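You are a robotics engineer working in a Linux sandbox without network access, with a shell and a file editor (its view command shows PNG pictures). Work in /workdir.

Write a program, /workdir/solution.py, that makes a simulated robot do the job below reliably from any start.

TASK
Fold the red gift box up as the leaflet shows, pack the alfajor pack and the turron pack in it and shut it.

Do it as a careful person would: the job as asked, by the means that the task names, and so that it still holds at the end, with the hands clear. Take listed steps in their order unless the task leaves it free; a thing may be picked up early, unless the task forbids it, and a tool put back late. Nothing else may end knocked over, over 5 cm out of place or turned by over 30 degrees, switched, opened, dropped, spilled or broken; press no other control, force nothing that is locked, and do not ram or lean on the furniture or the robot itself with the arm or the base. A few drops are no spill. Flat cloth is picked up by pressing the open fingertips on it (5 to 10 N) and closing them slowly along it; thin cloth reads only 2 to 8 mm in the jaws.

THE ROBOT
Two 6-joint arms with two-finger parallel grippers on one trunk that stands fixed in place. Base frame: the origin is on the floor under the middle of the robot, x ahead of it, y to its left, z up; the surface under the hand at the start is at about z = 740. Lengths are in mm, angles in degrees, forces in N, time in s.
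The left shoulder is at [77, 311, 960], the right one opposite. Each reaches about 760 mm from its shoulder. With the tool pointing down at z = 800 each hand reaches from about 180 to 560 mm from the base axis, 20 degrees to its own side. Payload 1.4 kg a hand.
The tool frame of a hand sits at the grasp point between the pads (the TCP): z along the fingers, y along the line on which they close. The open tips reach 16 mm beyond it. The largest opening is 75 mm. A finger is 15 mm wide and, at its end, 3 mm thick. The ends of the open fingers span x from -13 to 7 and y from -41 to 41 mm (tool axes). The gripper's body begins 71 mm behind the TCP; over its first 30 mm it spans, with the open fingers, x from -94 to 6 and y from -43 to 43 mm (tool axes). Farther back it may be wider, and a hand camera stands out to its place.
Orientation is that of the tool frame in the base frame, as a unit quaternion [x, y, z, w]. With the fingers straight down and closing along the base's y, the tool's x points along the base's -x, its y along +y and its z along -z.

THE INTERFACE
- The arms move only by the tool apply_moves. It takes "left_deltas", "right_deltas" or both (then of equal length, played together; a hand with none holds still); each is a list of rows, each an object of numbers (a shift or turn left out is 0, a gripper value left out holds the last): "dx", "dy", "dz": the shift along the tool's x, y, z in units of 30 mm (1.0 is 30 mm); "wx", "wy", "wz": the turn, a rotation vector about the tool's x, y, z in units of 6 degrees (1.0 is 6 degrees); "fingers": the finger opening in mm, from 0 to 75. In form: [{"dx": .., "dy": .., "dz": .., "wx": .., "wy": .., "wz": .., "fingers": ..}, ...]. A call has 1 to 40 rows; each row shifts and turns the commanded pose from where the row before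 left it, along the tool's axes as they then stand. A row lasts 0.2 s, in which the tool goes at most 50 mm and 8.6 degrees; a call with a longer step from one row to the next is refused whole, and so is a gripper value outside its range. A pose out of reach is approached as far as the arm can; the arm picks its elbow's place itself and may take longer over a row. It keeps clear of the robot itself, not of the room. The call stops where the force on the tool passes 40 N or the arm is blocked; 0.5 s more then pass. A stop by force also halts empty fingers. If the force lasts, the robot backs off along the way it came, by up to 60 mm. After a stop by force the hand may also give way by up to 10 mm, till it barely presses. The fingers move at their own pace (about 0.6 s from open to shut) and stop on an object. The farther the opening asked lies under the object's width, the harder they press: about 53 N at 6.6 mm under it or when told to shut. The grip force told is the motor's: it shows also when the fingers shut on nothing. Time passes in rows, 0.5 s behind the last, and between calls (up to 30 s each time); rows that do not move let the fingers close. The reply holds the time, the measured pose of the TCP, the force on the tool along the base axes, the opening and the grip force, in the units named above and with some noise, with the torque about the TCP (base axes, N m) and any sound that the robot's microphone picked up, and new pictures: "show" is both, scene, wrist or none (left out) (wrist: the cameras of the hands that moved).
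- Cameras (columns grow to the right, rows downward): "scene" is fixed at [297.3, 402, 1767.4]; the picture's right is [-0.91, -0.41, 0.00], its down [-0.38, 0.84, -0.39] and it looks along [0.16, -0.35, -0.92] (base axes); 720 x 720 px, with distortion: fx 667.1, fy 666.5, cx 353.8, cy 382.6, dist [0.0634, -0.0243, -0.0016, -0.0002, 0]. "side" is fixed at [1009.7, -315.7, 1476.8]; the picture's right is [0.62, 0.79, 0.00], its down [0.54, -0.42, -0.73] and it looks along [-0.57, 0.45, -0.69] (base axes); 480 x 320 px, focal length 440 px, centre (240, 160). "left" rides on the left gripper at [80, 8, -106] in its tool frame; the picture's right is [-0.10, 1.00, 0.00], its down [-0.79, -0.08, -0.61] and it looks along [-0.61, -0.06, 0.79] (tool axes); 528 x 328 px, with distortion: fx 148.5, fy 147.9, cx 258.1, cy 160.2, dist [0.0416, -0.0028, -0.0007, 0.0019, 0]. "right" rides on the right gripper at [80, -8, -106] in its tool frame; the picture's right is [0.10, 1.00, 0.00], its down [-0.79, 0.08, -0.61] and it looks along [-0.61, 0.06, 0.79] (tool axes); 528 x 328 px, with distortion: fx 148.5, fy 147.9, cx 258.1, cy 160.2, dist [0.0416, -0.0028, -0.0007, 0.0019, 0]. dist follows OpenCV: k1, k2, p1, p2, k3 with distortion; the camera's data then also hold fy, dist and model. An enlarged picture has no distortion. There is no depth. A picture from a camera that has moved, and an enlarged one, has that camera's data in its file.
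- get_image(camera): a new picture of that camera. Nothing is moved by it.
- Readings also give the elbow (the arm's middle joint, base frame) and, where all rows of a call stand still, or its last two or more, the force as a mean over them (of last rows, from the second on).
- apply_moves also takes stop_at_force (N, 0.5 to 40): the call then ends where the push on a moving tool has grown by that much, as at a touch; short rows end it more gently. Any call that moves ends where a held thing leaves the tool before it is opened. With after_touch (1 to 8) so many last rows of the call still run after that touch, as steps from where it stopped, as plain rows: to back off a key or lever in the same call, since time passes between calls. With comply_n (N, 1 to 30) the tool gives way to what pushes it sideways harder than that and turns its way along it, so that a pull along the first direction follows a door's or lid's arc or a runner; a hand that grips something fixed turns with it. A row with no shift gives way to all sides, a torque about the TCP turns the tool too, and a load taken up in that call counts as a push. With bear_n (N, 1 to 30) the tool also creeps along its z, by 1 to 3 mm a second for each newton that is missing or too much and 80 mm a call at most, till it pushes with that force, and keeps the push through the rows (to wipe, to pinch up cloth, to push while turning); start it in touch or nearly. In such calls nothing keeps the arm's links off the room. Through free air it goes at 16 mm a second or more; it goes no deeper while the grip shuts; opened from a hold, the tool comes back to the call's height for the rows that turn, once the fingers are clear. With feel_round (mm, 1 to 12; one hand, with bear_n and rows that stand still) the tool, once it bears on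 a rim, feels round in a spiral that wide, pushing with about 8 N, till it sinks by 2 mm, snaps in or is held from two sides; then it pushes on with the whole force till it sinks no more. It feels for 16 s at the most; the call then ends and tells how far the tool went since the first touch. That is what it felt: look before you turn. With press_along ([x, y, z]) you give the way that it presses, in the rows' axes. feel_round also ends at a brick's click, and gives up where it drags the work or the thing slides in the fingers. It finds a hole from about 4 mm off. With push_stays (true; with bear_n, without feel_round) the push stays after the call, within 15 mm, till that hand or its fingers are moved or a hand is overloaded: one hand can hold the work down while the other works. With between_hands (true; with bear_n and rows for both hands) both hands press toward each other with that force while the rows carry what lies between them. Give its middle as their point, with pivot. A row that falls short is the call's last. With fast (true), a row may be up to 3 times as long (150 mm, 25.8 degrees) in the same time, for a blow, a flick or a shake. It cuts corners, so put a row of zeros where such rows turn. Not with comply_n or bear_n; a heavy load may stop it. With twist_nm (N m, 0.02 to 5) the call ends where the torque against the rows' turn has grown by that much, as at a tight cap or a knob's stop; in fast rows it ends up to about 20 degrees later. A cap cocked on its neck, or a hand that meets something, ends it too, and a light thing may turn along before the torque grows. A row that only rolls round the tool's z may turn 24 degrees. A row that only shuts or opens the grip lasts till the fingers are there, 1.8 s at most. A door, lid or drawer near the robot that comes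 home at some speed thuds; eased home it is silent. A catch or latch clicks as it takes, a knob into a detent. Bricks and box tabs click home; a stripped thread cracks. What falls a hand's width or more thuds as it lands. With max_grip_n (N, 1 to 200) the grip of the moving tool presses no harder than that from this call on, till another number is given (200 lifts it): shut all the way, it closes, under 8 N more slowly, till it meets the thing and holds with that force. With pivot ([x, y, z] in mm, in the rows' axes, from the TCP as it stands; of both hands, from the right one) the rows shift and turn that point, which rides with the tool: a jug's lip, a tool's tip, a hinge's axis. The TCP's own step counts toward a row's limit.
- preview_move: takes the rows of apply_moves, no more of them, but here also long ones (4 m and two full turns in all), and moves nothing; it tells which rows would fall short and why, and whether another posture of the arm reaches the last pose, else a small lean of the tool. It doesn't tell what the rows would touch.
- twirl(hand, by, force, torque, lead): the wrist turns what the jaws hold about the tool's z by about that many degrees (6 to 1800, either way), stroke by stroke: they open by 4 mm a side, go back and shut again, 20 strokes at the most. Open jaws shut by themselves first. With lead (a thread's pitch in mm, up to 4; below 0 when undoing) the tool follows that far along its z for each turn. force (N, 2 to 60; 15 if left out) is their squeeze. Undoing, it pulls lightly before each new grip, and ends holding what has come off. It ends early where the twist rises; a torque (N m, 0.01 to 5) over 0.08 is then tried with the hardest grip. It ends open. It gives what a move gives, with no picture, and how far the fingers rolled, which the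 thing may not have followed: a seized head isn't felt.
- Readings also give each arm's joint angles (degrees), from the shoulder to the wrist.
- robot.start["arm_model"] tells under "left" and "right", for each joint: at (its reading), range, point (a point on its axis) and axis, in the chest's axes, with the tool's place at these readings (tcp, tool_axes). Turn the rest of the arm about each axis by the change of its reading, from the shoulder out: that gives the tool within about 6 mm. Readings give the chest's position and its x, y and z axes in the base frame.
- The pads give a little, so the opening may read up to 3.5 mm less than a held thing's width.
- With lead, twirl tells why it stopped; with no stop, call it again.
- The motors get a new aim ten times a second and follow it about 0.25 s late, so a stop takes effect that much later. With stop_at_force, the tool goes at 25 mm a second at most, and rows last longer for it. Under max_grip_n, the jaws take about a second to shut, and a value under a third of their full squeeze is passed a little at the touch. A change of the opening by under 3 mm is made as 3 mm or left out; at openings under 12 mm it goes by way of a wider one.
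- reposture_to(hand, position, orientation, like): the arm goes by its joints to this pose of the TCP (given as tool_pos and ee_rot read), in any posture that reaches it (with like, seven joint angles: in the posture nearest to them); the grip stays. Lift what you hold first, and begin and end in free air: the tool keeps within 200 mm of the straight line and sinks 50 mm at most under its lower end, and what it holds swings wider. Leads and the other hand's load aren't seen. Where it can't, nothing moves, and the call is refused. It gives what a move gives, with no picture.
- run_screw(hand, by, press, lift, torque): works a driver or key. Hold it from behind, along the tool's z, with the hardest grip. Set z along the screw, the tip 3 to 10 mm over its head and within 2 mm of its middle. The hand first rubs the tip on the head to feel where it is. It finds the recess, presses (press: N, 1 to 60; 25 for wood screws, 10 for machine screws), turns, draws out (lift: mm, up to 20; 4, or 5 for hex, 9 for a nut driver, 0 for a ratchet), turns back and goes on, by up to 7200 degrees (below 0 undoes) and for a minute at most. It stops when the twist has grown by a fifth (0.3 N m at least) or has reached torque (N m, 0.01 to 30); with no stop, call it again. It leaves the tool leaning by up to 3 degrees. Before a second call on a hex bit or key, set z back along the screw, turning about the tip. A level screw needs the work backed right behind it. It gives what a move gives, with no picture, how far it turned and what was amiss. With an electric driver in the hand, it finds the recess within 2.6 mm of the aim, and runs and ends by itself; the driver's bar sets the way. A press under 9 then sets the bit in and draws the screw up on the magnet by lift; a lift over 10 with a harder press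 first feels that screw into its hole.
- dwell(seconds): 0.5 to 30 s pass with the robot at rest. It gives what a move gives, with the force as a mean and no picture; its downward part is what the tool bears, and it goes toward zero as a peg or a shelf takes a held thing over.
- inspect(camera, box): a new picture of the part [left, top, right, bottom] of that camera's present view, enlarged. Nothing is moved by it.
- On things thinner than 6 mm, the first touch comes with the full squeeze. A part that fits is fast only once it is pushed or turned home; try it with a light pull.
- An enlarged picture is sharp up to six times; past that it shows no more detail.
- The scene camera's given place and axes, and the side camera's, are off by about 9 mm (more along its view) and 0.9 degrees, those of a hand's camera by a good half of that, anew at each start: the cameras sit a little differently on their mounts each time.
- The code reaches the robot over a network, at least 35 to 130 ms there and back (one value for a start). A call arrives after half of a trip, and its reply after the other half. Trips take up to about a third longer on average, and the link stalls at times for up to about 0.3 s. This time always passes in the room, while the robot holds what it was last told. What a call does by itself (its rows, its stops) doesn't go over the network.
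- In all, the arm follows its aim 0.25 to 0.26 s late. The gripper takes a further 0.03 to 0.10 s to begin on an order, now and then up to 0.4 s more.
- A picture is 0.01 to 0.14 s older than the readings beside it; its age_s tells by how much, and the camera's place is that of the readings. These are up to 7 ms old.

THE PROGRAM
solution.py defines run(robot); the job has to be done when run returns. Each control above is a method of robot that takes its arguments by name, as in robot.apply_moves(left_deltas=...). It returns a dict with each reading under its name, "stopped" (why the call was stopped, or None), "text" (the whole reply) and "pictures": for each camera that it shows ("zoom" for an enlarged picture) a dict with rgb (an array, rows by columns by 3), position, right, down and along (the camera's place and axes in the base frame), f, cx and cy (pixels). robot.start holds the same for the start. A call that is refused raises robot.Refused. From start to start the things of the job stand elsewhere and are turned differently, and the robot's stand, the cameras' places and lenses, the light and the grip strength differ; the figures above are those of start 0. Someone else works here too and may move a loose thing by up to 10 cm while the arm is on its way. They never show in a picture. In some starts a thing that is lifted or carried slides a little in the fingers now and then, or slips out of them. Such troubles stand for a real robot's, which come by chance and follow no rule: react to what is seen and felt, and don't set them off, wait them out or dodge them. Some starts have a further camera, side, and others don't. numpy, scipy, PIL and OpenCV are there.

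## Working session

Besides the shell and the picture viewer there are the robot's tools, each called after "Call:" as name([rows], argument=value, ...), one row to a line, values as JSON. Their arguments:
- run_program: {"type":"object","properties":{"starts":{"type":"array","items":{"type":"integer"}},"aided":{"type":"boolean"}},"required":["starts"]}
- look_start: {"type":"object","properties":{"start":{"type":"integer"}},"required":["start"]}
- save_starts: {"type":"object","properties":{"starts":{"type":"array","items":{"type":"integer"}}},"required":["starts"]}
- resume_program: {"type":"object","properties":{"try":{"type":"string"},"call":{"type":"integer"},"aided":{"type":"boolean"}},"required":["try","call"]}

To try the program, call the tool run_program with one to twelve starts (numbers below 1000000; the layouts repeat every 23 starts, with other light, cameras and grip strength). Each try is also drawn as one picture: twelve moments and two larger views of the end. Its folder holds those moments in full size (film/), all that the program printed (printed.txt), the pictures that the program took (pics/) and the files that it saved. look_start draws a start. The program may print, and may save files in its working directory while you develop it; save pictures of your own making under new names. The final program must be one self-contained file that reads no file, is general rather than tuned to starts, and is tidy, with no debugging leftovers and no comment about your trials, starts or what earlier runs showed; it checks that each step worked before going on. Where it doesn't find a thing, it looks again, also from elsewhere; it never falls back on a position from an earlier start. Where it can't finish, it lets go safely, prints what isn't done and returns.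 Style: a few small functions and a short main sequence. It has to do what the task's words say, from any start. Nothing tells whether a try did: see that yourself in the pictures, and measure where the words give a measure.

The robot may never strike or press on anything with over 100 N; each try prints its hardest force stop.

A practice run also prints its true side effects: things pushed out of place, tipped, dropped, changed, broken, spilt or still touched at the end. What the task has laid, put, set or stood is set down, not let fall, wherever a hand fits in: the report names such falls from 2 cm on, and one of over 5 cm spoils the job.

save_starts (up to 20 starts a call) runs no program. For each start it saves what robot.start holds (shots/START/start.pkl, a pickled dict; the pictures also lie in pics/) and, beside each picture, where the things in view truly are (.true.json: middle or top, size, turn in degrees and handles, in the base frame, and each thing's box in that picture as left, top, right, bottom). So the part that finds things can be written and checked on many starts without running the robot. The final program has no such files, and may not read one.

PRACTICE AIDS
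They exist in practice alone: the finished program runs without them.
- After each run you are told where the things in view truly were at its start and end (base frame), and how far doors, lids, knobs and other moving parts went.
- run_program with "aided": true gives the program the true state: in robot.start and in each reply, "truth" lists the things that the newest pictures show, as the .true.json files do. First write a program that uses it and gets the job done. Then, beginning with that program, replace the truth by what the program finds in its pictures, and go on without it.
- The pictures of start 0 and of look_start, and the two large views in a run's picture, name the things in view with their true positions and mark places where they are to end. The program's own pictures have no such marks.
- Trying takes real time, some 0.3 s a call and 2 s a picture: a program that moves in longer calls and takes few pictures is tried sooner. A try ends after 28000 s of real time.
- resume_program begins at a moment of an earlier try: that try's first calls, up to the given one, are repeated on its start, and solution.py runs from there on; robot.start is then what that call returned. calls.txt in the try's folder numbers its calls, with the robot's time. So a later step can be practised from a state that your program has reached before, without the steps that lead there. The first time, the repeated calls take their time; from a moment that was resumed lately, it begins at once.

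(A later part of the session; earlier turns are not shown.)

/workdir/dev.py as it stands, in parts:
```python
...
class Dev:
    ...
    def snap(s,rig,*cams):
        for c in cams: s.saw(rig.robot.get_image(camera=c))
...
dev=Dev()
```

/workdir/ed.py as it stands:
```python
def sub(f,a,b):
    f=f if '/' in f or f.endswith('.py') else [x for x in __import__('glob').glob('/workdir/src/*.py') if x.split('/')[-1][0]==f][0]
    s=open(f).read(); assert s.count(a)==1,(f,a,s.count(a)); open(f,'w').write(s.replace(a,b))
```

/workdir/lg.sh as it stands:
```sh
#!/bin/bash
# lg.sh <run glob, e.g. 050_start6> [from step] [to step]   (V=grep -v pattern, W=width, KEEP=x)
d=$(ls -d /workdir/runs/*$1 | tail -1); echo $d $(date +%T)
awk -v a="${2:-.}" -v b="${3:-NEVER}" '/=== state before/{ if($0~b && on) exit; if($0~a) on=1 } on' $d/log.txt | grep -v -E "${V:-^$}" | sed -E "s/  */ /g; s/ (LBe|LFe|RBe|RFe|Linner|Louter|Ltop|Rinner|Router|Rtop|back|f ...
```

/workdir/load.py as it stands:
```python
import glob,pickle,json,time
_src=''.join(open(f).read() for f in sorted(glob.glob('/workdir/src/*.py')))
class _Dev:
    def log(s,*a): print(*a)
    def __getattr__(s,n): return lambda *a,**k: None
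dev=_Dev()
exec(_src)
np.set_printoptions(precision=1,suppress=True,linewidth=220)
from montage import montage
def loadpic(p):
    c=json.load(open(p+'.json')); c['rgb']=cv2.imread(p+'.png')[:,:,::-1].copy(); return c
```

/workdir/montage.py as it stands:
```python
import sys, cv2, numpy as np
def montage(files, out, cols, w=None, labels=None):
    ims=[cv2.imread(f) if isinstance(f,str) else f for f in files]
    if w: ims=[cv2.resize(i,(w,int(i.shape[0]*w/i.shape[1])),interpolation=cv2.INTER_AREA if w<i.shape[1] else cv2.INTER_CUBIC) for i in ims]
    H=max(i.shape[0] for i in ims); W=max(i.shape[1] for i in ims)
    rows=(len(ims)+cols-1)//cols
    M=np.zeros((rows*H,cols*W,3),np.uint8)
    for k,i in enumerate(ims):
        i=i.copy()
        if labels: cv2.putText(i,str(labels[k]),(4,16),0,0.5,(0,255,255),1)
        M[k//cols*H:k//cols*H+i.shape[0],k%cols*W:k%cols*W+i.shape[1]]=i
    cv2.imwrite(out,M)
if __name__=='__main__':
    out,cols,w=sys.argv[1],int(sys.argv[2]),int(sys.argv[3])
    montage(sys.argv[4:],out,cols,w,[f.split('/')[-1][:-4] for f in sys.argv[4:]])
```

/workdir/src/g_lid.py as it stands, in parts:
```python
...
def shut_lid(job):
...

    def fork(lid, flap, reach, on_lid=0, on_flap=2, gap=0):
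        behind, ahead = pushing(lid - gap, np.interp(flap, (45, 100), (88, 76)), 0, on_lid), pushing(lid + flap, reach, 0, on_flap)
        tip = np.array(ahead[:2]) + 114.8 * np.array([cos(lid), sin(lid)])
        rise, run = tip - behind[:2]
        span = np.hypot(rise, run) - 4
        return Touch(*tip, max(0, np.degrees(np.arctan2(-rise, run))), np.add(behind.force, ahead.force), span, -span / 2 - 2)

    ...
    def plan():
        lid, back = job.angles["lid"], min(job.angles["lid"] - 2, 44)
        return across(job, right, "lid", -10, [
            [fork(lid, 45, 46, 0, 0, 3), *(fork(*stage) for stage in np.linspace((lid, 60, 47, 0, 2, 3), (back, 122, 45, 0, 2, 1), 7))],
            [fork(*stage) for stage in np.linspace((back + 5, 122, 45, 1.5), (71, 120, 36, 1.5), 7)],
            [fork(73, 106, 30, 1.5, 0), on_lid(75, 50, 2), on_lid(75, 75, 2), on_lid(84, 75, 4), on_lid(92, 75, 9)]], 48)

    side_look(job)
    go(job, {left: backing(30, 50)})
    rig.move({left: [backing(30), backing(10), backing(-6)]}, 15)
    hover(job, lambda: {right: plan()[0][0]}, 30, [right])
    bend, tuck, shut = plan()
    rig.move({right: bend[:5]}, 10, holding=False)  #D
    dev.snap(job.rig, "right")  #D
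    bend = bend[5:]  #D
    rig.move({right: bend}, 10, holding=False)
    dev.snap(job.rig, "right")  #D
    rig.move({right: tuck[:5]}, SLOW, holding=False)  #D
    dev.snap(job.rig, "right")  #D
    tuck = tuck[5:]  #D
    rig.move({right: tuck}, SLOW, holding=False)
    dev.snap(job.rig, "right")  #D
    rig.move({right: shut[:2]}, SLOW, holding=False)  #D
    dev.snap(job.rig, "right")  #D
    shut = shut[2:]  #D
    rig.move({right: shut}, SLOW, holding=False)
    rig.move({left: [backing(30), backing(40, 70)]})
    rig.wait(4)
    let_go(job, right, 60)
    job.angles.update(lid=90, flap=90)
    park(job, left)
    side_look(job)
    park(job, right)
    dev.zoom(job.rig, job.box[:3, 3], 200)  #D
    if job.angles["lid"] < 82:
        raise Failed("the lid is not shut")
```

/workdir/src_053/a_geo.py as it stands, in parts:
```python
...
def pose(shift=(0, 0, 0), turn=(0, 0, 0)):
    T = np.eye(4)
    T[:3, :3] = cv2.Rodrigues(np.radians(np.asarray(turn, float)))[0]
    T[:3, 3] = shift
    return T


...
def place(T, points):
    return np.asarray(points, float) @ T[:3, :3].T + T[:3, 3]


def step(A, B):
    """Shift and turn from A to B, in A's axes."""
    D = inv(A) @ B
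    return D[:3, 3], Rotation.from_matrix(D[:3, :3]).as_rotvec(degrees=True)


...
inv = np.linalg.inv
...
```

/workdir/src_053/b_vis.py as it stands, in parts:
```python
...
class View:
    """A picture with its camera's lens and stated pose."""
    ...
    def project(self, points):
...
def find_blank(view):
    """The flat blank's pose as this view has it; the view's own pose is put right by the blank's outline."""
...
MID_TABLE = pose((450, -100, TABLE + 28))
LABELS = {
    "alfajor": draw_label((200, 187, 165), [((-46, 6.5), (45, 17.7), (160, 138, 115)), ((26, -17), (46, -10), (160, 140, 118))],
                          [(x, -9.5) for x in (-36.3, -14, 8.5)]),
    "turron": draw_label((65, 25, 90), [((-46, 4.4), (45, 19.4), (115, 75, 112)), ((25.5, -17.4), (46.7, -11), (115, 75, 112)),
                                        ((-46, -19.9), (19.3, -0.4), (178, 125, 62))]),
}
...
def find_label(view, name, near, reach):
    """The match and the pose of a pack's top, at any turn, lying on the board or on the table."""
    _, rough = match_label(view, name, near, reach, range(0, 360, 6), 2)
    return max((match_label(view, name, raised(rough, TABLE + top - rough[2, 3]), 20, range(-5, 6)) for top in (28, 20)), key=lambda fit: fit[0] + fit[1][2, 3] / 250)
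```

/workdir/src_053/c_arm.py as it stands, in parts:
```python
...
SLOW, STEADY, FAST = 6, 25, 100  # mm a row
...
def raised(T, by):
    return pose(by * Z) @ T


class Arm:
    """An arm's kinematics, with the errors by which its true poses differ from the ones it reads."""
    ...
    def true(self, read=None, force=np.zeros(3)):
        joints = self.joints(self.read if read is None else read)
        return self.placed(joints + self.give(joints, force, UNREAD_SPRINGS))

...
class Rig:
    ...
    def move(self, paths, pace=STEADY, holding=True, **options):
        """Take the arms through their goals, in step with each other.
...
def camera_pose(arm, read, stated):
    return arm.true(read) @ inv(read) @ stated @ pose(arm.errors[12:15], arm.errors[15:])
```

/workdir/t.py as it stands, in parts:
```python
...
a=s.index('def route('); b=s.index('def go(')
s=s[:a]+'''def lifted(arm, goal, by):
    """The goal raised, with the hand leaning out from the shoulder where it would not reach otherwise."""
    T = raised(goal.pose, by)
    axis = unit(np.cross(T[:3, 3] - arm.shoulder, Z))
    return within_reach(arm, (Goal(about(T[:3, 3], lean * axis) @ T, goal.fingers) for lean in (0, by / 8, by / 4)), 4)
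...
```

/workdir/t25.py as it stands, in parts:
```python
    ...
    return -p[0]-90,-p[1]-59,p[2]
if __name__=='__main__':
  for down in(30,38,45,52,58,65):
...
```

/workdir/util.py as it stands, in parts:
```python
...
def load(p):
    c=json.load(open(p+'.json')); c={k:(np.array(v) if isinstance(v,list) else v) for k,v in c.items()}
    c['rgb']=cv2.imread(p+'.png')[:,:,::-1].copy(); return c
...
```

Call:
resume_program(try="053_start17", call=329, aided=true)

```text
start 17: the program ran to its end; ended at 626 s after 30 calls; force stops 0; side effects: none; picture: runs/055_start17/film.png
truly, at the start (base frame, mm): red gift box middle [345.0, 132.0, 741.0], turned -22.0 degrees; alfajor pack middle [337.0, -234.0, 758.0], turned -94.0 degrees; red gift box inside top [346.0, 135.0, 743.0], turned -22.0 degrees; turron pack middle [427.0, -240.0, 758.0], turned -94.0 degrees; red gift box front wall middle [310.0, 47.0, 741.0], turned to 0.0 degrees (shut 90.0, open 0.0); red gift box left outer wall middle [228.0, 180.0, 741.0], turned to -0.0 degrees (shut 90.0, open 0.0); red gift box back wall middle [380.0, 216.0, 741.0], turned to -0.0 degrees (shut 90.0, open 0.0); red gift box left front ear middle [203.0, 93.0, 741.0], turned to -0.0 degrees (shut 90.0, open 0.0); red gift box left wall top middle [195.0, 193.0, 741.0], turned to -0.0 degrees (shut 90.0, open 0.0); red gift box left back ear middle [272.0, 259.0, 741.0], turned to 0.0 degrees (shut 90.0, open 0.0); red gift box right outer wall middle [461.0, 84.0, 741.0], turned to -0.0 degrees (shut 90.0, open 0.0); red gift box right front ear middle [418.0, 4.0, 741.0], turned to -0.0 degrees (shut 90.0, open 0.0); red gift box left inner wall middle [163.0, 207.0, 741.0],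 turned to -0.0 degrees (shut 90.0, open 0.0); red gift box right back ear middle [487.0, 171.0, 741.0], turned to 0.0 degrees (shut 90.0, open 0.0); red gift box right wall top middle [494.0, 70.0, 741.0], turned to 0.0 degrees (shut 90.0, open 0.0); red gift box lid middle [414.0, 299.0, 741.0], turned to -0.0 degrees (shut 90.0, open 0.0)
truly, at the end (base frame, mm): red gift box middle [436.0, 128.0, 741.0], turned -90.0 degrees; alfajor pack middle [439.0, 163.0, 753.0], turned -179.0 degrees; red gift box inside top [440.0, 128.0, 743.0], turned -90.0 degrees; turron pack middle [440.0, 95.0, 753.0], turned 180.0 degrees; sweets board middle [382.0, -237.0, 744.0], turned -94.0 degrees; red gift box left wall top middle [436.0, 218.0, 807.0], turned to 81.3 degrees (shut 90.0, open 0.0); red gift box left front ear middle [403.0, 218.0, 773.0], turned to 89.5 degrees (shut 90.0, open 0.0); red gift box left outer wall middle [436.0, 221.0, 774.0], turned to 89.6 degrees (shut 90.0, open 0.0); red gift box left inner wall middle [436.0, 214.0, 776.0], turned to 98.0 degrees (shut 90.0, open 0.0); red gift box left lid wing middle [437.0, 210.0, 780.0], turned to 89.1 degrees (shut 90.0, open 0.0); red gift box left back ear middle [468.0, 218.0, 772.0], turned to 89.5 degrees (shut 90.0, open 0.0); red gift box front wall middle [377.0, 128.0, 774.0], turned to 89.3 degrees (shut 90.0, open 0.0); red gift box tuck flap middle [380.0, 128.0, 773.0], turned to 88.4 degrees (shut 90.0, open 0.0)
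truly, parts that move: red gift box front wall turns from 90 (shut) to 0 (open) degrees: 0 at the start, 0 to 135.1 on the way, 89.3 at the end; red gift box left outer wall turns from 90 (shut) to 0 (open) degrees: -0 at the start, -0 to 90.4 on the way, 89.6 at the end; red gift box back wall turns from 90 (shut) to 0 (open) degrees: -0 at the start, -0.1 to 138.9 on the way, 91.1 at the end; red gift box left front ear turns from 90 (shut) to 0 (open) degrees: -0 at the start, -1.5 to 133.4 on the way, 89.5 at the end; red gift box left wall top turns from 90 (shut) to 0 (open) degrees: -0 at the start, -0.3 to 98.2 on the way, 81.3 at the end; red gift box left back ear turns from 90 (shut) to 0 (open) degrees: 0 at the start, -8.3 to 130.1 on the way, 89.5 at the end; red gift box right outer wall turns from 90 (shut) to 0 (open) degrees: -0 at the start, -0 to 94.8 on the way, 89.7 at the end; red gift box right front ear turns from 90 (shut) to 0 (open) degrees: -0 at the start, -1.5 to 131.7 on the way, 89.5 at the end
```

```bash
cd /workdir && V="scene fit|hand fit" ./lg.sh 055_start17 | sed -E 's/Linner=98 |Rinner=99 |Ltop=81 |Rtop=80 //g' | head -50; python3 montage.py v/a.png 3 528 runs/054_start21/pics/{365,367,369,371,375,383}_right.png
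```

```text
/workdir/runs/055_start17 02:44:58
[330 0s] === state before shut_lid call 330
[331 0s] truth ([444.0, 129.0, 741.0], -91.0, 0) Lwing=87 lid=35 Rinner=100 Rwing=87 flap=56
[332 586s] R tip [449.3 -68.9 853.2] off [1.8 -0.6 3.2] F [-0.4 -0.7 0. ] w 75.0
[333 586s] truth ([444.0, 129.0, 741.0], -91.0, 0) Lwing=87 lid=35 Rinner=100 Rwing=87 flap=56
[334 586s] truth ([444.0, 129.0, 741.0], -91.0, 0) Lwing=87 lid=35 Rinner=100 Rwing=87 flap=56
[334 586s] side look 283 {'lid': 38, 'flap': 53}
[335 590s] L tip [542.7 128.4 829.7] off [4.1 3.4 3.7] F [-3.1 -0.3 1.1] w 0.0
[336 592s] L tip [504.9 125.9 777. ] off [2.3 2.2 1. ] F [2.5 1. 0.1] w 0.0
[337 594s] R tip [426.2 132.7 942.7] off [0.8 0.8 3.7] F [-3.2 -1.7 -0.7] w 69.0
[338 594s] truth ([439.0, 128.0, 741.0], -90.0, 0) Lwing=87 lid=35 Rinner=100 flap=56
[339 594s] truth ([439.0, 128.0, 741.0], -90.0, 0) Lwing=87 lid=35 Rinner=100 flap=56
[340 597s] R tip [416.9 133.1 873.9] off [-2.9 -1.8 -1. ] F [-1.7 -0.9 1. ] w 62.8
[341 597s] truth ([439.0, 128.0, 741.0], -90.0, 0) Lwing=88 lid=39 Rwing=88 flap=82
[342 599s] R tip [422.8 134.7 865.9] off [-6.3 -0.5 -0.7] F [-1.7 0.4 3.1] w 45.2
[343 599s] truth ([439.0, 128.0, 741.0], -90.0, 0) Lwing=88 lid=44 Rwing=88 flap=108
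[344 602s] R tip [407.6 135.7 836.8] off [0. 1. 0.1] F [-0.6 -1.6 1.4] w 39.8
[345 602s] truth ([439.0, 128.0, 741.0], -90.0, 0) Lwing=88 lid=62 Rwing=88 flap=112
[346 604s] R tip [404.7 135.4 827.2] off [2.1 0.8 4. ] F [-1.1 -1. 1.6] w 39.6
[347 604s] truth ([439.0, 128.0, 741.0], -90.0, 0) Lwing=89 lid=68 Rwing=89 flap=112
[348 607s] R tip [395.9 136.4 829.6] off [2.2 2. 0.5] F [-0.2 -0.1 1.2] w 49.8
[349 607s] truth ([439.0, 128.0, 741.0], -90.0, 0) Lwing=89 lid=73 Rwing=89 flap=102
[350 610s] R tip [379.3 133.3 804.6] off [2.1 -0.7 -1.4] F [-1.2 -3.8 10.9] w 74.8
[351 611s] L tip [540.2 130. 844.7] off [0.7 2.5 -1.3] F [0.3 0.2 0.1] w 0.0
[353 618s] R tip [378.3 132.3 860.7] off [0.3 0.5 -0.4] F [0.6 1.8 1. ] w 74.8
[354 620s] L tip [230.7 486.8 961.6] off [0.2 4. 1.6] F [0.1 0.3 0.2] w 0.0
[355 620s] truth ([436.0, 128.0, 741.0], -90.0, 0) Lwing=89 lid=91 Rinner=100 Rwing=89 flap=88
[356 622s] R tip [434.2 -66.7 848.7] off [0.4 0.1 -1.3] F [-0.2 -0.6 0.7] w 74.8
[357 622s] truth ([436.0, 128.0, 741.0], -90.0, 0) Lwing=89 lid=91 Rinner=100 Rwing=89 flap=88
[358 622s] truth ([436.0, 128.0, 741.0], -90.0, 0) Lwing=89 lid=91 Rinner=100 Rwing=89 flap=88
[358 622s] side look 439 {'lid': 90, 'flap': 86}
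[359 625s] R tip [230.7 -483.3 959.6] off [0.2 -0.4 -0.4] F [0.8 -0.1 0.7] w 74.8
[360 625s] truth ([436.0, 128.0, 741.0], -90.0, 0) Lwing=89 flap=88
[360 625s] === state before end call 360
```

View /workdir/v/a.png

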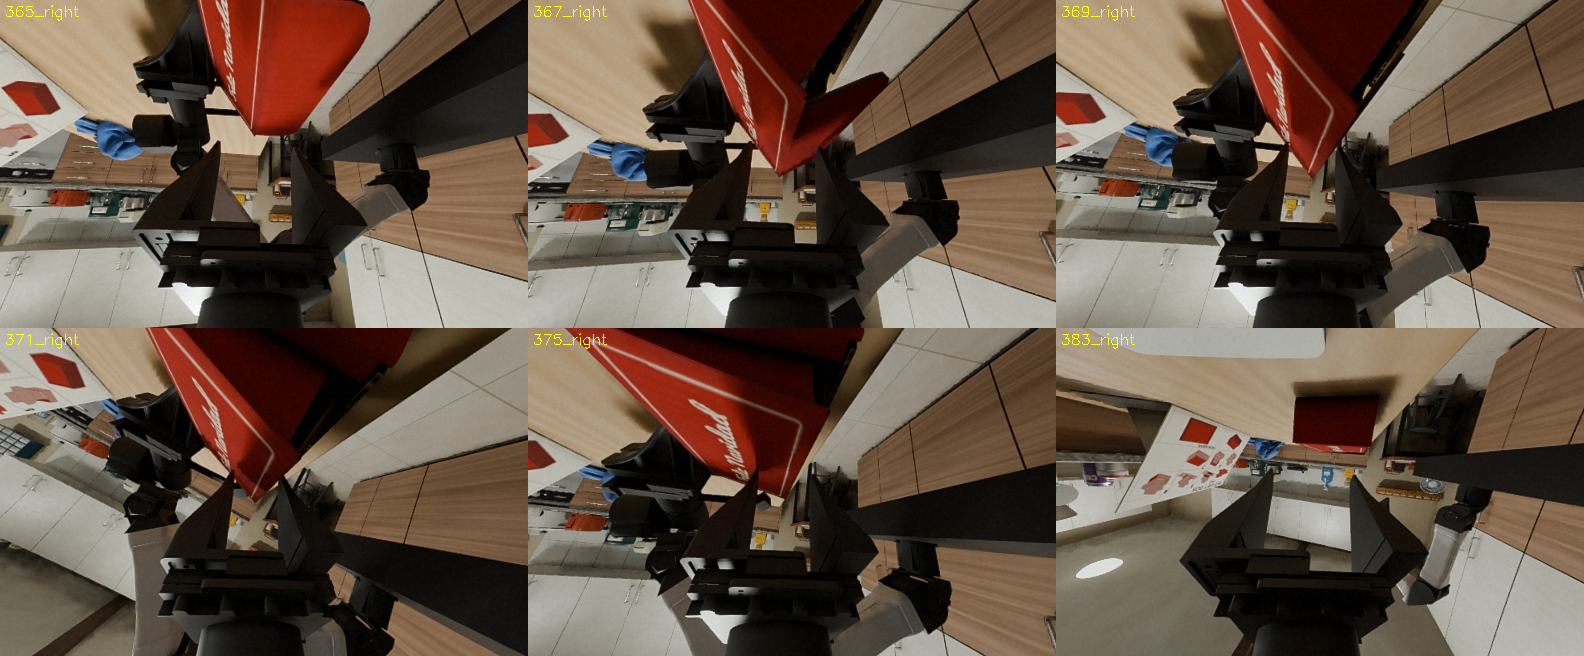

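```bash
cd /workdir && python3 - <<'EOF'
from ed import sub
sub('g','on_lid=0, on_flap=2, gap=0):','on_lid=0, on_flap=3, gap=0):')
sub('g','(lid, 60, 47, 0, 2, 3), (back, 122, 45, 0, 2, 1), 7)','(lid, 60, 47, 0, 2, 3), (back, 126, 45, 0, 3, 1), 7)')
sub('g','(back + 5, 122, 45, 1.5), (71, 120, 36, 1.5), 7)','(back + 5, 126, 45, 1.5), (71, 122, 36, 1.5), 7)')
sub('g','if job.angles["lid"] < 82:','if job.angles["lid"] < 77:')
s=open('src/g_lid.py').read()
import re
s=s.replace('''    rig.move({right: bend[:5]}, 10, holding=False)  #D
    dev.snap(job.rig, "right")  #D
    bend = bend[5:]  #D
''','').replace('''    rig.move({right: shut[:2]}, SLOW, holding=False)  #D
    dev.snap(job.rig, "right")  #D
    shut = shut[2:]  #D
''','')
open('src/g_lid.py','w').write(s)
EOF
for s in 22 2 3; do grep -h -E "label|FAILED|packed|!!" runs/053_start$s/log.txt | grep -v click | cut -c1-150; echo; done
```

```text
[255 430s]   scene label alfajor 0.73 [ 346.  -297.1  768. ] -21
[257 434s]   close label alfajor 0.62 [ 352.7 -299.1  768. ] -21
[269 454s]   packed 162 [10.7 13.7 40.6]
[271 454s]   scene label turron 0.83 [ 378.6 -213.   768. ] -21
[273 460s]   close label turron 0.53 [ 382.8 -213.   768. ] -21
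[273 460s] FAILED pack_turron the turron is no longer to be seen
[281 467s]   scene label turron 0.83 [ 378.6 -213.   768. ] -21
[283 472s]   close label turron 0.55 [ 383.4 -214.3  768. ] -21
[283 472s] FAILED pack_turron the turron is no longer to be seen
[291 479s]   scene label turron 0.83 [ 378.6 -213.   768. ] -21
[293 484s]   close label turron 0.51 [ 383.4 -214.3  768. ] -21
[293 484s] FAILED pack_turron the turron is no longer to be seen

[270 450s]   scene label alfajor 0.74 [ 458.5 -140.3  760. ] 159
[272 454s]   close label alfajor 0.51 [ 466.2 -137.7  768. ] 158
[272 454s] FAILED pack_alfajor the alfajor is no longer to be seen
[280 461s]   scene label alfajor 0.74 [ 458.5 -140.3  760. ] 159
[282 467s]   close label alfajor 0.49 [ 466.1 -137.3  768. ] 159
[282 467s] FAILED pack_alfajor the alfajor is no longer to be seen
[290 474s]   scene label alfajor 0.74 [ 458.5 -140.3  760. ] 159
[292 480s]   close label alfajor 0.52 [ 465.3 -137.3  768. ] 158
[292 480s] FAILED pack_alfajor the alfajor is no longer to be seen

[193 348s] !! stopped in row 8 (right hand): the held thing left the tool; the commanded pose is now the measured one
[227 409s] !! stopped in row 1 (left hand): the force on the tool passed its limit at 43 N (the readings are from after the stop); the commanded pose 
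[227 409s] FAILED close_left_side a move was cut short: stopped in row 1 (left hand): the force on the tool passed its limit at 43 N (the readings are
[270 484s]   scene label alfajor 0.72 [ 372.6 -164.3  768. ] -50
[272 488s]   close label alfajor 0.57 [ 345.3 -155.9  768. ] 128
[274 490s]   close label alfajor 0.61 [ 345.5 -156.9  768. ] 130
[276 498s] FAILED pack_alfajor the alfajor is not between the fingers
[284 504s]   scene label alfajor 0.71 [ 388.1 -166.5  768. ] -50
[286 510s]   close label alfajor 0.56 [ 361.4 -158.9  768. ] 128
[288 511s]   close label alfajor 0.59 [ 361.6 -160.   768. ] 129
[290 519s] FAILED pack_alfajor the alfajor is not between the fingers
[298 526s]   scene label alfajor 0.75 [ 408. -174.  760.] -51
[300 532s]   close label alfajor 0.5 [ 380.1 -161.9  768. ] 127
[300 532s] FAILED pack_alfajor the alfajor is no longer to be seen
```

```bash
cd /workdir && for s in 22 2 3; do ls runs/053_start$s/pics | grep right.png | tail -7 | tr '\n' ' '; echo; done; for s in 17 21 11; do grep -h -E "label|packed" runs/053_start$s/log.txt | cut -c1-150; echo; done; grep -h "close label" runs/05[012]*/log.txt | cut -c1-100
```

```text
216_right.png 259_right.png 286_right.png 293_right.png 302_right.png 312_right.png 322_right.png 
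187_right.png 205_right.png 225_right.png 275_right.png 302_right.png 312_right.png 322_right.png 
246_right.png 274_right.png 301_right.png 303_right.png 315_right.png 317_right.png 329_right.png 
[249 432s]   scene label alfajor 0.73 [ 352.5 -245.   768. ] -91
[251 436s]   close label alfajor 0.69 [ 351.1 -241.   768. ] -92
[264 450s]   scene label alfajor 0.74 [ 348.5 -246.   768. ] -92
[266 457s]   close label alfajor 0.68 [ 347.1 -240.9  768. ] -93
[278 480s]   packed 171 [ 8.9 10.3 13.3]
[280 480s]   scene label turron 0.78 [ 441.5 -247.9  768. ] -92
[282 486s]   close label turron 0.55 [ 441.1 -244.9  768. ] -91
[294 508s]   packed 171 [ 2.9 10.8 25.1]

[247 421s]   scene label alfajor 0.75 [ 555.3 -145.3  768. ] 84
[249 425s]   close label alfajor 0.68 [ 555.3 -141.2  768. ] 85
[261 447s]   packed 171 [ 7.6 10.  12.8]
[263 447s]   scene label turron 0.81 [ 463.7 -136.6  768. ] 85
[265 453s]   close label turron 0.64 [ 468. -128.  768.] 84
[277 473s]   packed 171 [ 3.5 10.1 23.5]

[288 483s]   scene label alfajor 0.76 [ 419.  -187.3  768. ] 104
[290 488s]   close label alfajor 0.79 [ 418.  -189.6  768. ] 104

[248 414s]   close label alfajor 0.42 [ 410.  -116.4  760. ] -149
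[258 427s]   close label alfajor 0.42 [ 407.5 -118.1  760. ] -149
[268 439s]   close label alfajor 0.41 [ 410.4 -116.   760. ] -149
[278 456s]   close label alfajor 0.5 [ 347.  -319.4  760. ] 158
[288 468s]   close label alfajor 0.49 [ 348.  -319.8  760. ] 158
[298 479s]   close label alfajor 0.5 [ 348.  -319.8  760. ] 158
[267 448s]   close label alfajor 0.7 [ 520.3 -330.9  768. ] 90
[283 474s]   close label turron 0.79 [ 429.9 -331.9  768. ] 92
[262 434s]   close label alfajor 0.68 [ 349.1 -238.9  768. ] -92
[278 461s]   close label turron 0.57 [ 439.1 -242.9  768. ] -91
```

```bash
cd /workdir && python3 montage.py v/a.png 3 528 runs/053_start22/pics/{286,302}_right.png runs/053_start2/pics/302_right.png runs/053_start3/pics/{301,303,329}_right.png
```

```text
(no output)
```

View /workdir/v/a.png

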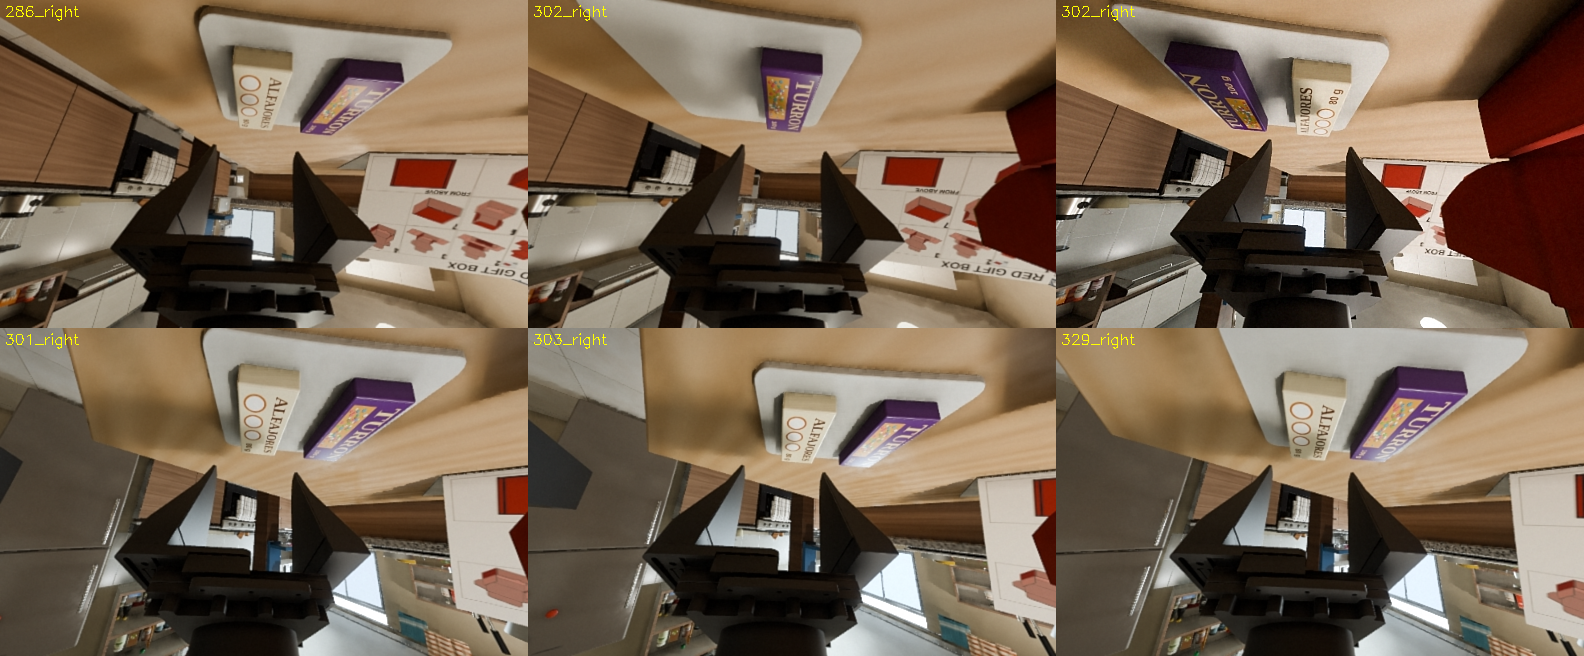

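```bash
cd /workdir && cat > t39.py <<'EOF'
exec(open('load.py').read())
import re,os
def cases():
    out=[]
    for d in sorted(glob.glob('runs/05[0-9]_start*')+glob.glob('runs/06[0-9]_start*')):
        if not os.path.exists(d+'/state_pack_alfajor.pkl'): continue
        st=pickle.load(open(d+'/state_pack_alfajor.pkl','rb')); arm=Arm('right',-1); vars(arm).update(st['arms'][1])
        if 'drops' in st['arms'][1]: arm.drop=np.median(arm.drops or [0])
        L=[l for l in open(d+'/log.txt') if 'label' in l]; looks=[]
        for l in L:
            m=re.search(r'(\w+) label (\w+) ([\d.]+) \[(.*)\] (-?\d+)',l); p=pose(np.array(m[4].split(),float),int(m[5])*Z)
            if m[1]=='close': looks.append((m[2],prev,float(m[3]),p))
            else: prev=p
        c0=json.load(open(d+'/pics/000_right.json')); V0=View(loadpic(d+'/pics/000_right'))
        pics=[]
        for f in sorted(glob.glob(d+'/pics/*_right.json'))[10:]:
            v=View(loadpic(f[:-5]))
            mount=pose((80,-8,-106)); mount[:3,:3]=Rotation.from_matrix(np.c_[[0.10,1,0],[-0.79,0.08,-0.61],[-0.61,0.06,0.79]]).as_matrix()
            read=v.pose@inv(mount); tip=place(read,(0,0,16))
            if looks and min(np.linalg.norm(tip-l[1][:3,3]-55*Z) for l in looks)<55:
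                v.pose=camera_pose(arm,read,v.pose); pics.append((f,v))
        if len(pics)!=len(looks): print(d,len(pics),len(looks))
        out+=[(f,v,*l) for (f,v),l in zip(pics,looks)]
    return out
def flat(view,top,w=75,h=45,k=3):
    g=np.stack(np.meshgrid(np.arange(-w,w,1/k),np.arange(-h,h,1/k),[0]),-1)[:,:,0]
    im=cv2.remap(view.rgb,np.float32(view.project(place(top,g))),None,cv2.INTER_LINEAR).clip(0,255).astype('uint8').copy()
    cv2.rectangle(im,(int((w-52.5)*k),int((h-24)*k)),(int((w+52.5)*k),int((h+24)*k)),(0,255,0),1); return im
if __name__=='__main__':
    C=cases(); pickle.dump([(f,{k:x for k,x in vars(v).items()},*r) for f,v,*r in C],open('labelcases.pkl','wb'))
    ims=[]
    for f,v,name,prev,score,p in C:
        im=flat(v,p,k=2); cv2.putText(im,f'{f[5:17]} {score}',(2,12),0,0.45,(0,255,255)); ims.append(im[:,:,::-1])
    ims+= [ims[0]*0]*(-len(ims)%6)
    cv2.imwrite('v/a.png',np.vstack([np.hstack(ims[i:i+6]) for i in range(0,len(ims),6)]))
EOF
export OMP_NUM_THREADS=1; python3 t39.py
```

```text
runs/050_start22 0 3
```

View /workdir/v/a.png

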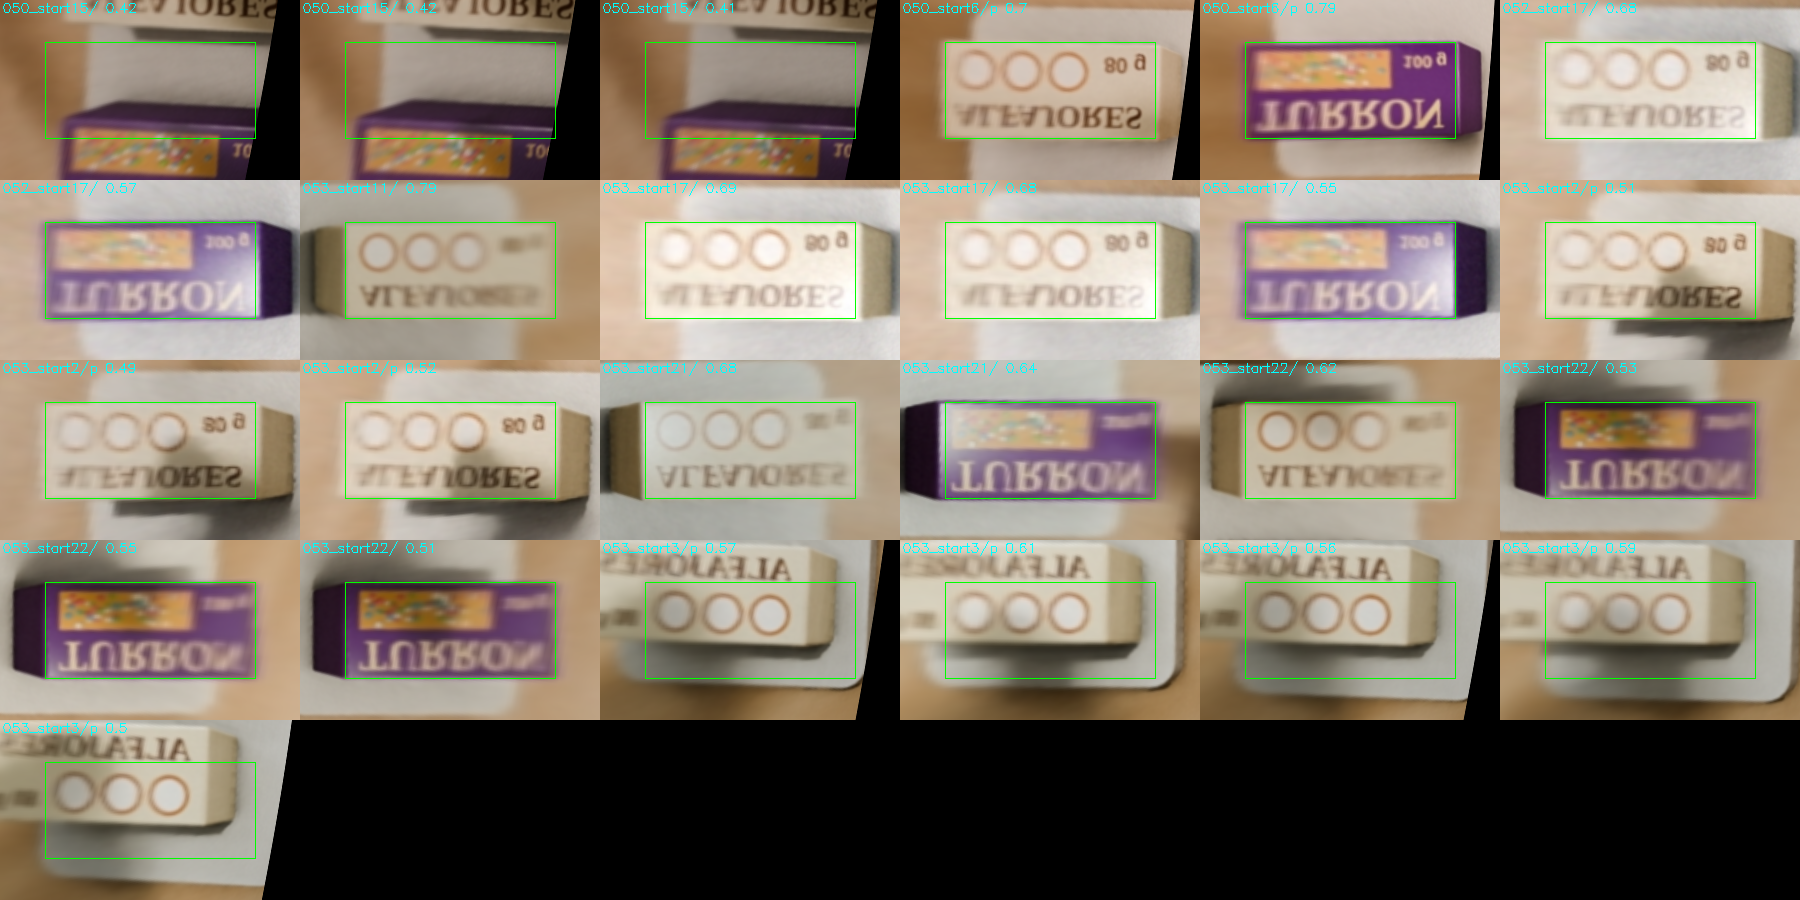

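```bash
cd /workdir && cat > t40.py <<'EOF'
exec(open('load.py').read())
import sys,os
from multiprocessing import Pool
def mk(d): v=View.__new__(View); vars(v).update(d); return v
C=[(f,mk(d),name,prev,110) for f,d,name,prev,s,p in pickle.load(open('labelcases.pkl','rb')) if 'start15' not in f]
C=[c for i,c in enumerate(C) if i not in (6,9,10,15,16,19,20)]
for n in list(range(23)):
    st=pickle.load(open(f'shots/{n}/start.pkl','rb')); v=View(st['pictures']['scene'])
    if not os.path.exists(f'shots/{n}/fix.pkl'):
        find_blank(v); pickle.dump(v.pose,open(f'shots/{n}/fix.pkl','wb'))
    v.pose=pickle.load(open(f'shots/{n}/fix.pkl','rb'))
    T={t['name'].split()[0]:t for t in json.load(open(f'shots/{n}/pics/000_scene.true.json'))} if 0 else None
    C+=[(f'scene{n}',v,name,None,380) for name in LABELS]
def prep(im,grid,lo,hi,log):
    im=np.log(im.clip(0)+log) if log else im
    return cv2.GaussianBlur(im,(0,0),lo/grid)-(cv2.GaussianBlur(im,(0,0),hi/grid) if hi else 0)
def scores(view,name,near,reach,yaws,grid,lo,hi,log):
    label = prep(cv2.resize(LABELS[name], None, fx=1 / grid, fy=1 / grid, interpolation=cv2.INTER_AREA),grid,lo,hi,log)
    steps = np.arange(-reach - 60, reach + 60.1, grid)
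    pixels = np.float32(view.project(place(near, np.stack(np.meshgrid(steps, steps, [0]), -1)[:, :, 0])))
    flat = cv2.remap(view.rgb, pixels, None, cv2.INTER_LINEAR)
    flat += np.random.default_rng(0).normal(0, 2, flat.shape)
    flat=prep(flat,grid,lo,hi,log)
    middle=(len(steps) - 1) / 2; out=[]
    for yaw in yaws:
        turned = cv2.warpAffine(flat, cv2.getRotationMatrix2D((middle, middle), yaw, 1), flat.shape[:2], borderMode=cv2.BORDER_REFLECT)
        M=cv2.matchTemplate(turned, label, cv2.TM_CCOEFF_NORMED)
        for _ in range(2):
            _, score, _, corner = cv2.minMaxLoc(M); cv2.circle(M,corner,int(15/grid),-1,-1)
            shift = grid * (corner + (np.array(label.shape[1::-1]) - 1) / 2 - middle)
            out.append((score, near @ pose(turn=yaw * Z) @ pose((*shift, 0))))
    return sorted(out,key=lambda r:-r[0])
def ev(a):
    i,par=a; f,v,name,prev,reach=C[i]
    S=scores(v,name,MID_TABLE if prev is None else raised(prev,768-prev[2,3]),reach,range(0,360,6),2,*par)
    ref=prev if prev is not None else REF[f,name]
    if ref is None: return np.nan,np.nan
    ok=lambda p:(np.linalg.norm(step(p,ref),axis=1)<(14,20)).all()
    return max([s for s,p in S if ok(p)],default=0),max(s for s,p in S if not ok(p))
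if not os.path.exists('labelref.pkl'):
    REF={}
    for f,v,name,prev,reach in C:
        if prev is None: s,p=find_label(v,name,MID_TABLE,380); REF[f,name]=p if s>0.62 else None
    pickle.dump(REF,open('labelref.pkl','wb'))
REF=pickle.load(open('labelref.pkl','rb'))
if __name__=='__main__':
  np.set_printoptions(precision=2)
  print(sum(r is None for r in REF.values()),'hidden')
  for par in eval(sys.argv[1]):
    with Pool(2) as p: R=np.array(p.map(ev,[(i,par) for i in range(len(C))]))
    for kind in (0,1):
        for name in LABELS:
            r=R[[(c[3] is None)==kind and c[2]==name for c in C]]; r=r[~np.isnan(r[:,0])]
            print(par,['close','scene'][kind],name,'true min/med',r[:,0].min().round(2),np.median(r[:,0]).round(2),'false max',r[:,1].max().round(2),'margin min',np.sort(r[:,0]-r[:,1])[:3])
EOF
export OMP_NUM_THREADS=1; nproc; time python3 t40.py "[(0.3,0,0),(1,0,30),(1,6,30),(1.5,8,30),(1,4,30)]"
```

```text
1
5 hidden
(0.3, 0, 0) close alfajor true min/med 0.5 0.65 false max 0.61 margin min [-0.06  0.04  0.05]
(0.3, 0, 0) close turron true min/med 0.54 0.58 false max 0.48 margin min [0.14 0.15 0.16]
(0.3, 0, 0) scene alfajor true min/med 0.56 0.71 false max 0.63 margin min [-0.03  0.03  0.08]
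(0.3, 0, 0) scene turron true min/med 0.69 0.8 false max 0.6 margin min [0.18 0.2  0.21]
(1, 0, 30) close alfajor true min/med 0.0 0.67 false max 0.63 margin min [-0.58 -0.04 -0.01]
(1, 0, 30) close turron true min/med 0.53 0.57 false max 0.47 margin min [0.13 0.16 0.18]
(1, 0, 30) scene alfajor true min/med 0.57 0.71 false max 0.67 margin min [-0.06 -0.01  0.05]
(1, 0, 30) scene turron true min/med 0.65 0.8 false max 0.54 margin min [0.19 0.26 0.27]
(1, 6, 30) close alfajor true min/med 0.58 0.68 false max 0.6 margin min [0.06 0.09 0.09]
(1, 6, 30) close turron true min/med 0.61 0.66 false max 0.7 margin min [-0.04 -0.03  0.03]
(1, 6, 30) scene alfajor true min/med 0.56 0.67 false max 0.61 margin min [0.03 0.05 0.07]
(1, 6, 30) scene turron true min/med 0.6 0.7 false max 0.64 margin min [0.03 0.04 0.07]
(1.5, 8, 30) close alfajor true min/med 0.6 0.72 false max 0.67 margin min [0.02 0.04 0.06]
(1.5, 8, 30) close turron true min/med 0.57 0.62 false max 0.69 margin min [-0.08 -0.07  0.05]
(1.5, 8, 30) scene alfajor true min/med 0.6 0.71 false max 0.63 margin min [-0.02  0.03  0.03]
(1.5, 8, 30) scene turron true min/med 0.63 0.76 false max 0.65 margin min [0.08 0.1  0.13]
(1, 4, 30) close alfajor true min/med 0.53 0.62 false max 0.64 margin min [-0.04 -0.01  0.  ]
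(1, 4, 30) close turron true min/med 0.61 0.66 false max 0.7 margin min [-0.03 -0.02 -0.02]
(1, 4, 30) scene alfajor true min/med 0.52 0.61 false max 0.63 margin min [-0.04 -0.01  0.05]
(1, 4, 30) scene turron true min/med 0.55 0.63 false max 0.63 margin min [-0.01 -0.    0.01]
real	4m45.366s
user	7m24.513s
sys	0m3.805s
```

```bash
cd /workdir && cat > t41.py <<'EOF'
exec(open('load.py').read())
def mk(d): v=View.__new__(View); vars(v).update(d); return v
C=pickle.load(open('labelcases.pkl','rb'))
out=[]
for name,ids in (('alfajor',(3,7,11,17-1)),('turron',(4,15,17))):
    ims=[]
    for i in ids:
        f,d,nm,prev,s,p=C[i]; assert nm==name,(i,nm)
        k=8; g=np.stack(np.meshgrid(np.arange(-60,60,1/k),np.arange(-30,30,1/k),[0]),-1)[:,:,0]
        raw=cv2.imread(f[:-5]+'.png')
        ims.append(cv2.remap(raw,np.float32(mk(d).project(place(p,g))),None,cv2.INTER_CUBIC)[::-1].copy())
    for im in ims[:2]:
        for x in range(-50,51,10): cv2.line(im,((x+60)*8,0),((x+60)*8,20),(0,255,0)); cv2.putText(im,str(x),((x+60)*8,32),0,0.5,(0,255,0))
        for y in range(-20,21,10): cv2.line(im,(0,(30-y)*8),(20,(30-y)*8),(0,255,0)); cv2.putText(im,str(y),(22,(30-y)*8),0,0.5,(0,255,0))
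    out.append(np.hstack(ims[:2]))
cv2.imwrite('v/a.png',np.vstack(out))
EOF
export OMP_NUM_THREADS=1; python3 t41.py
```

```text
(no output)
```

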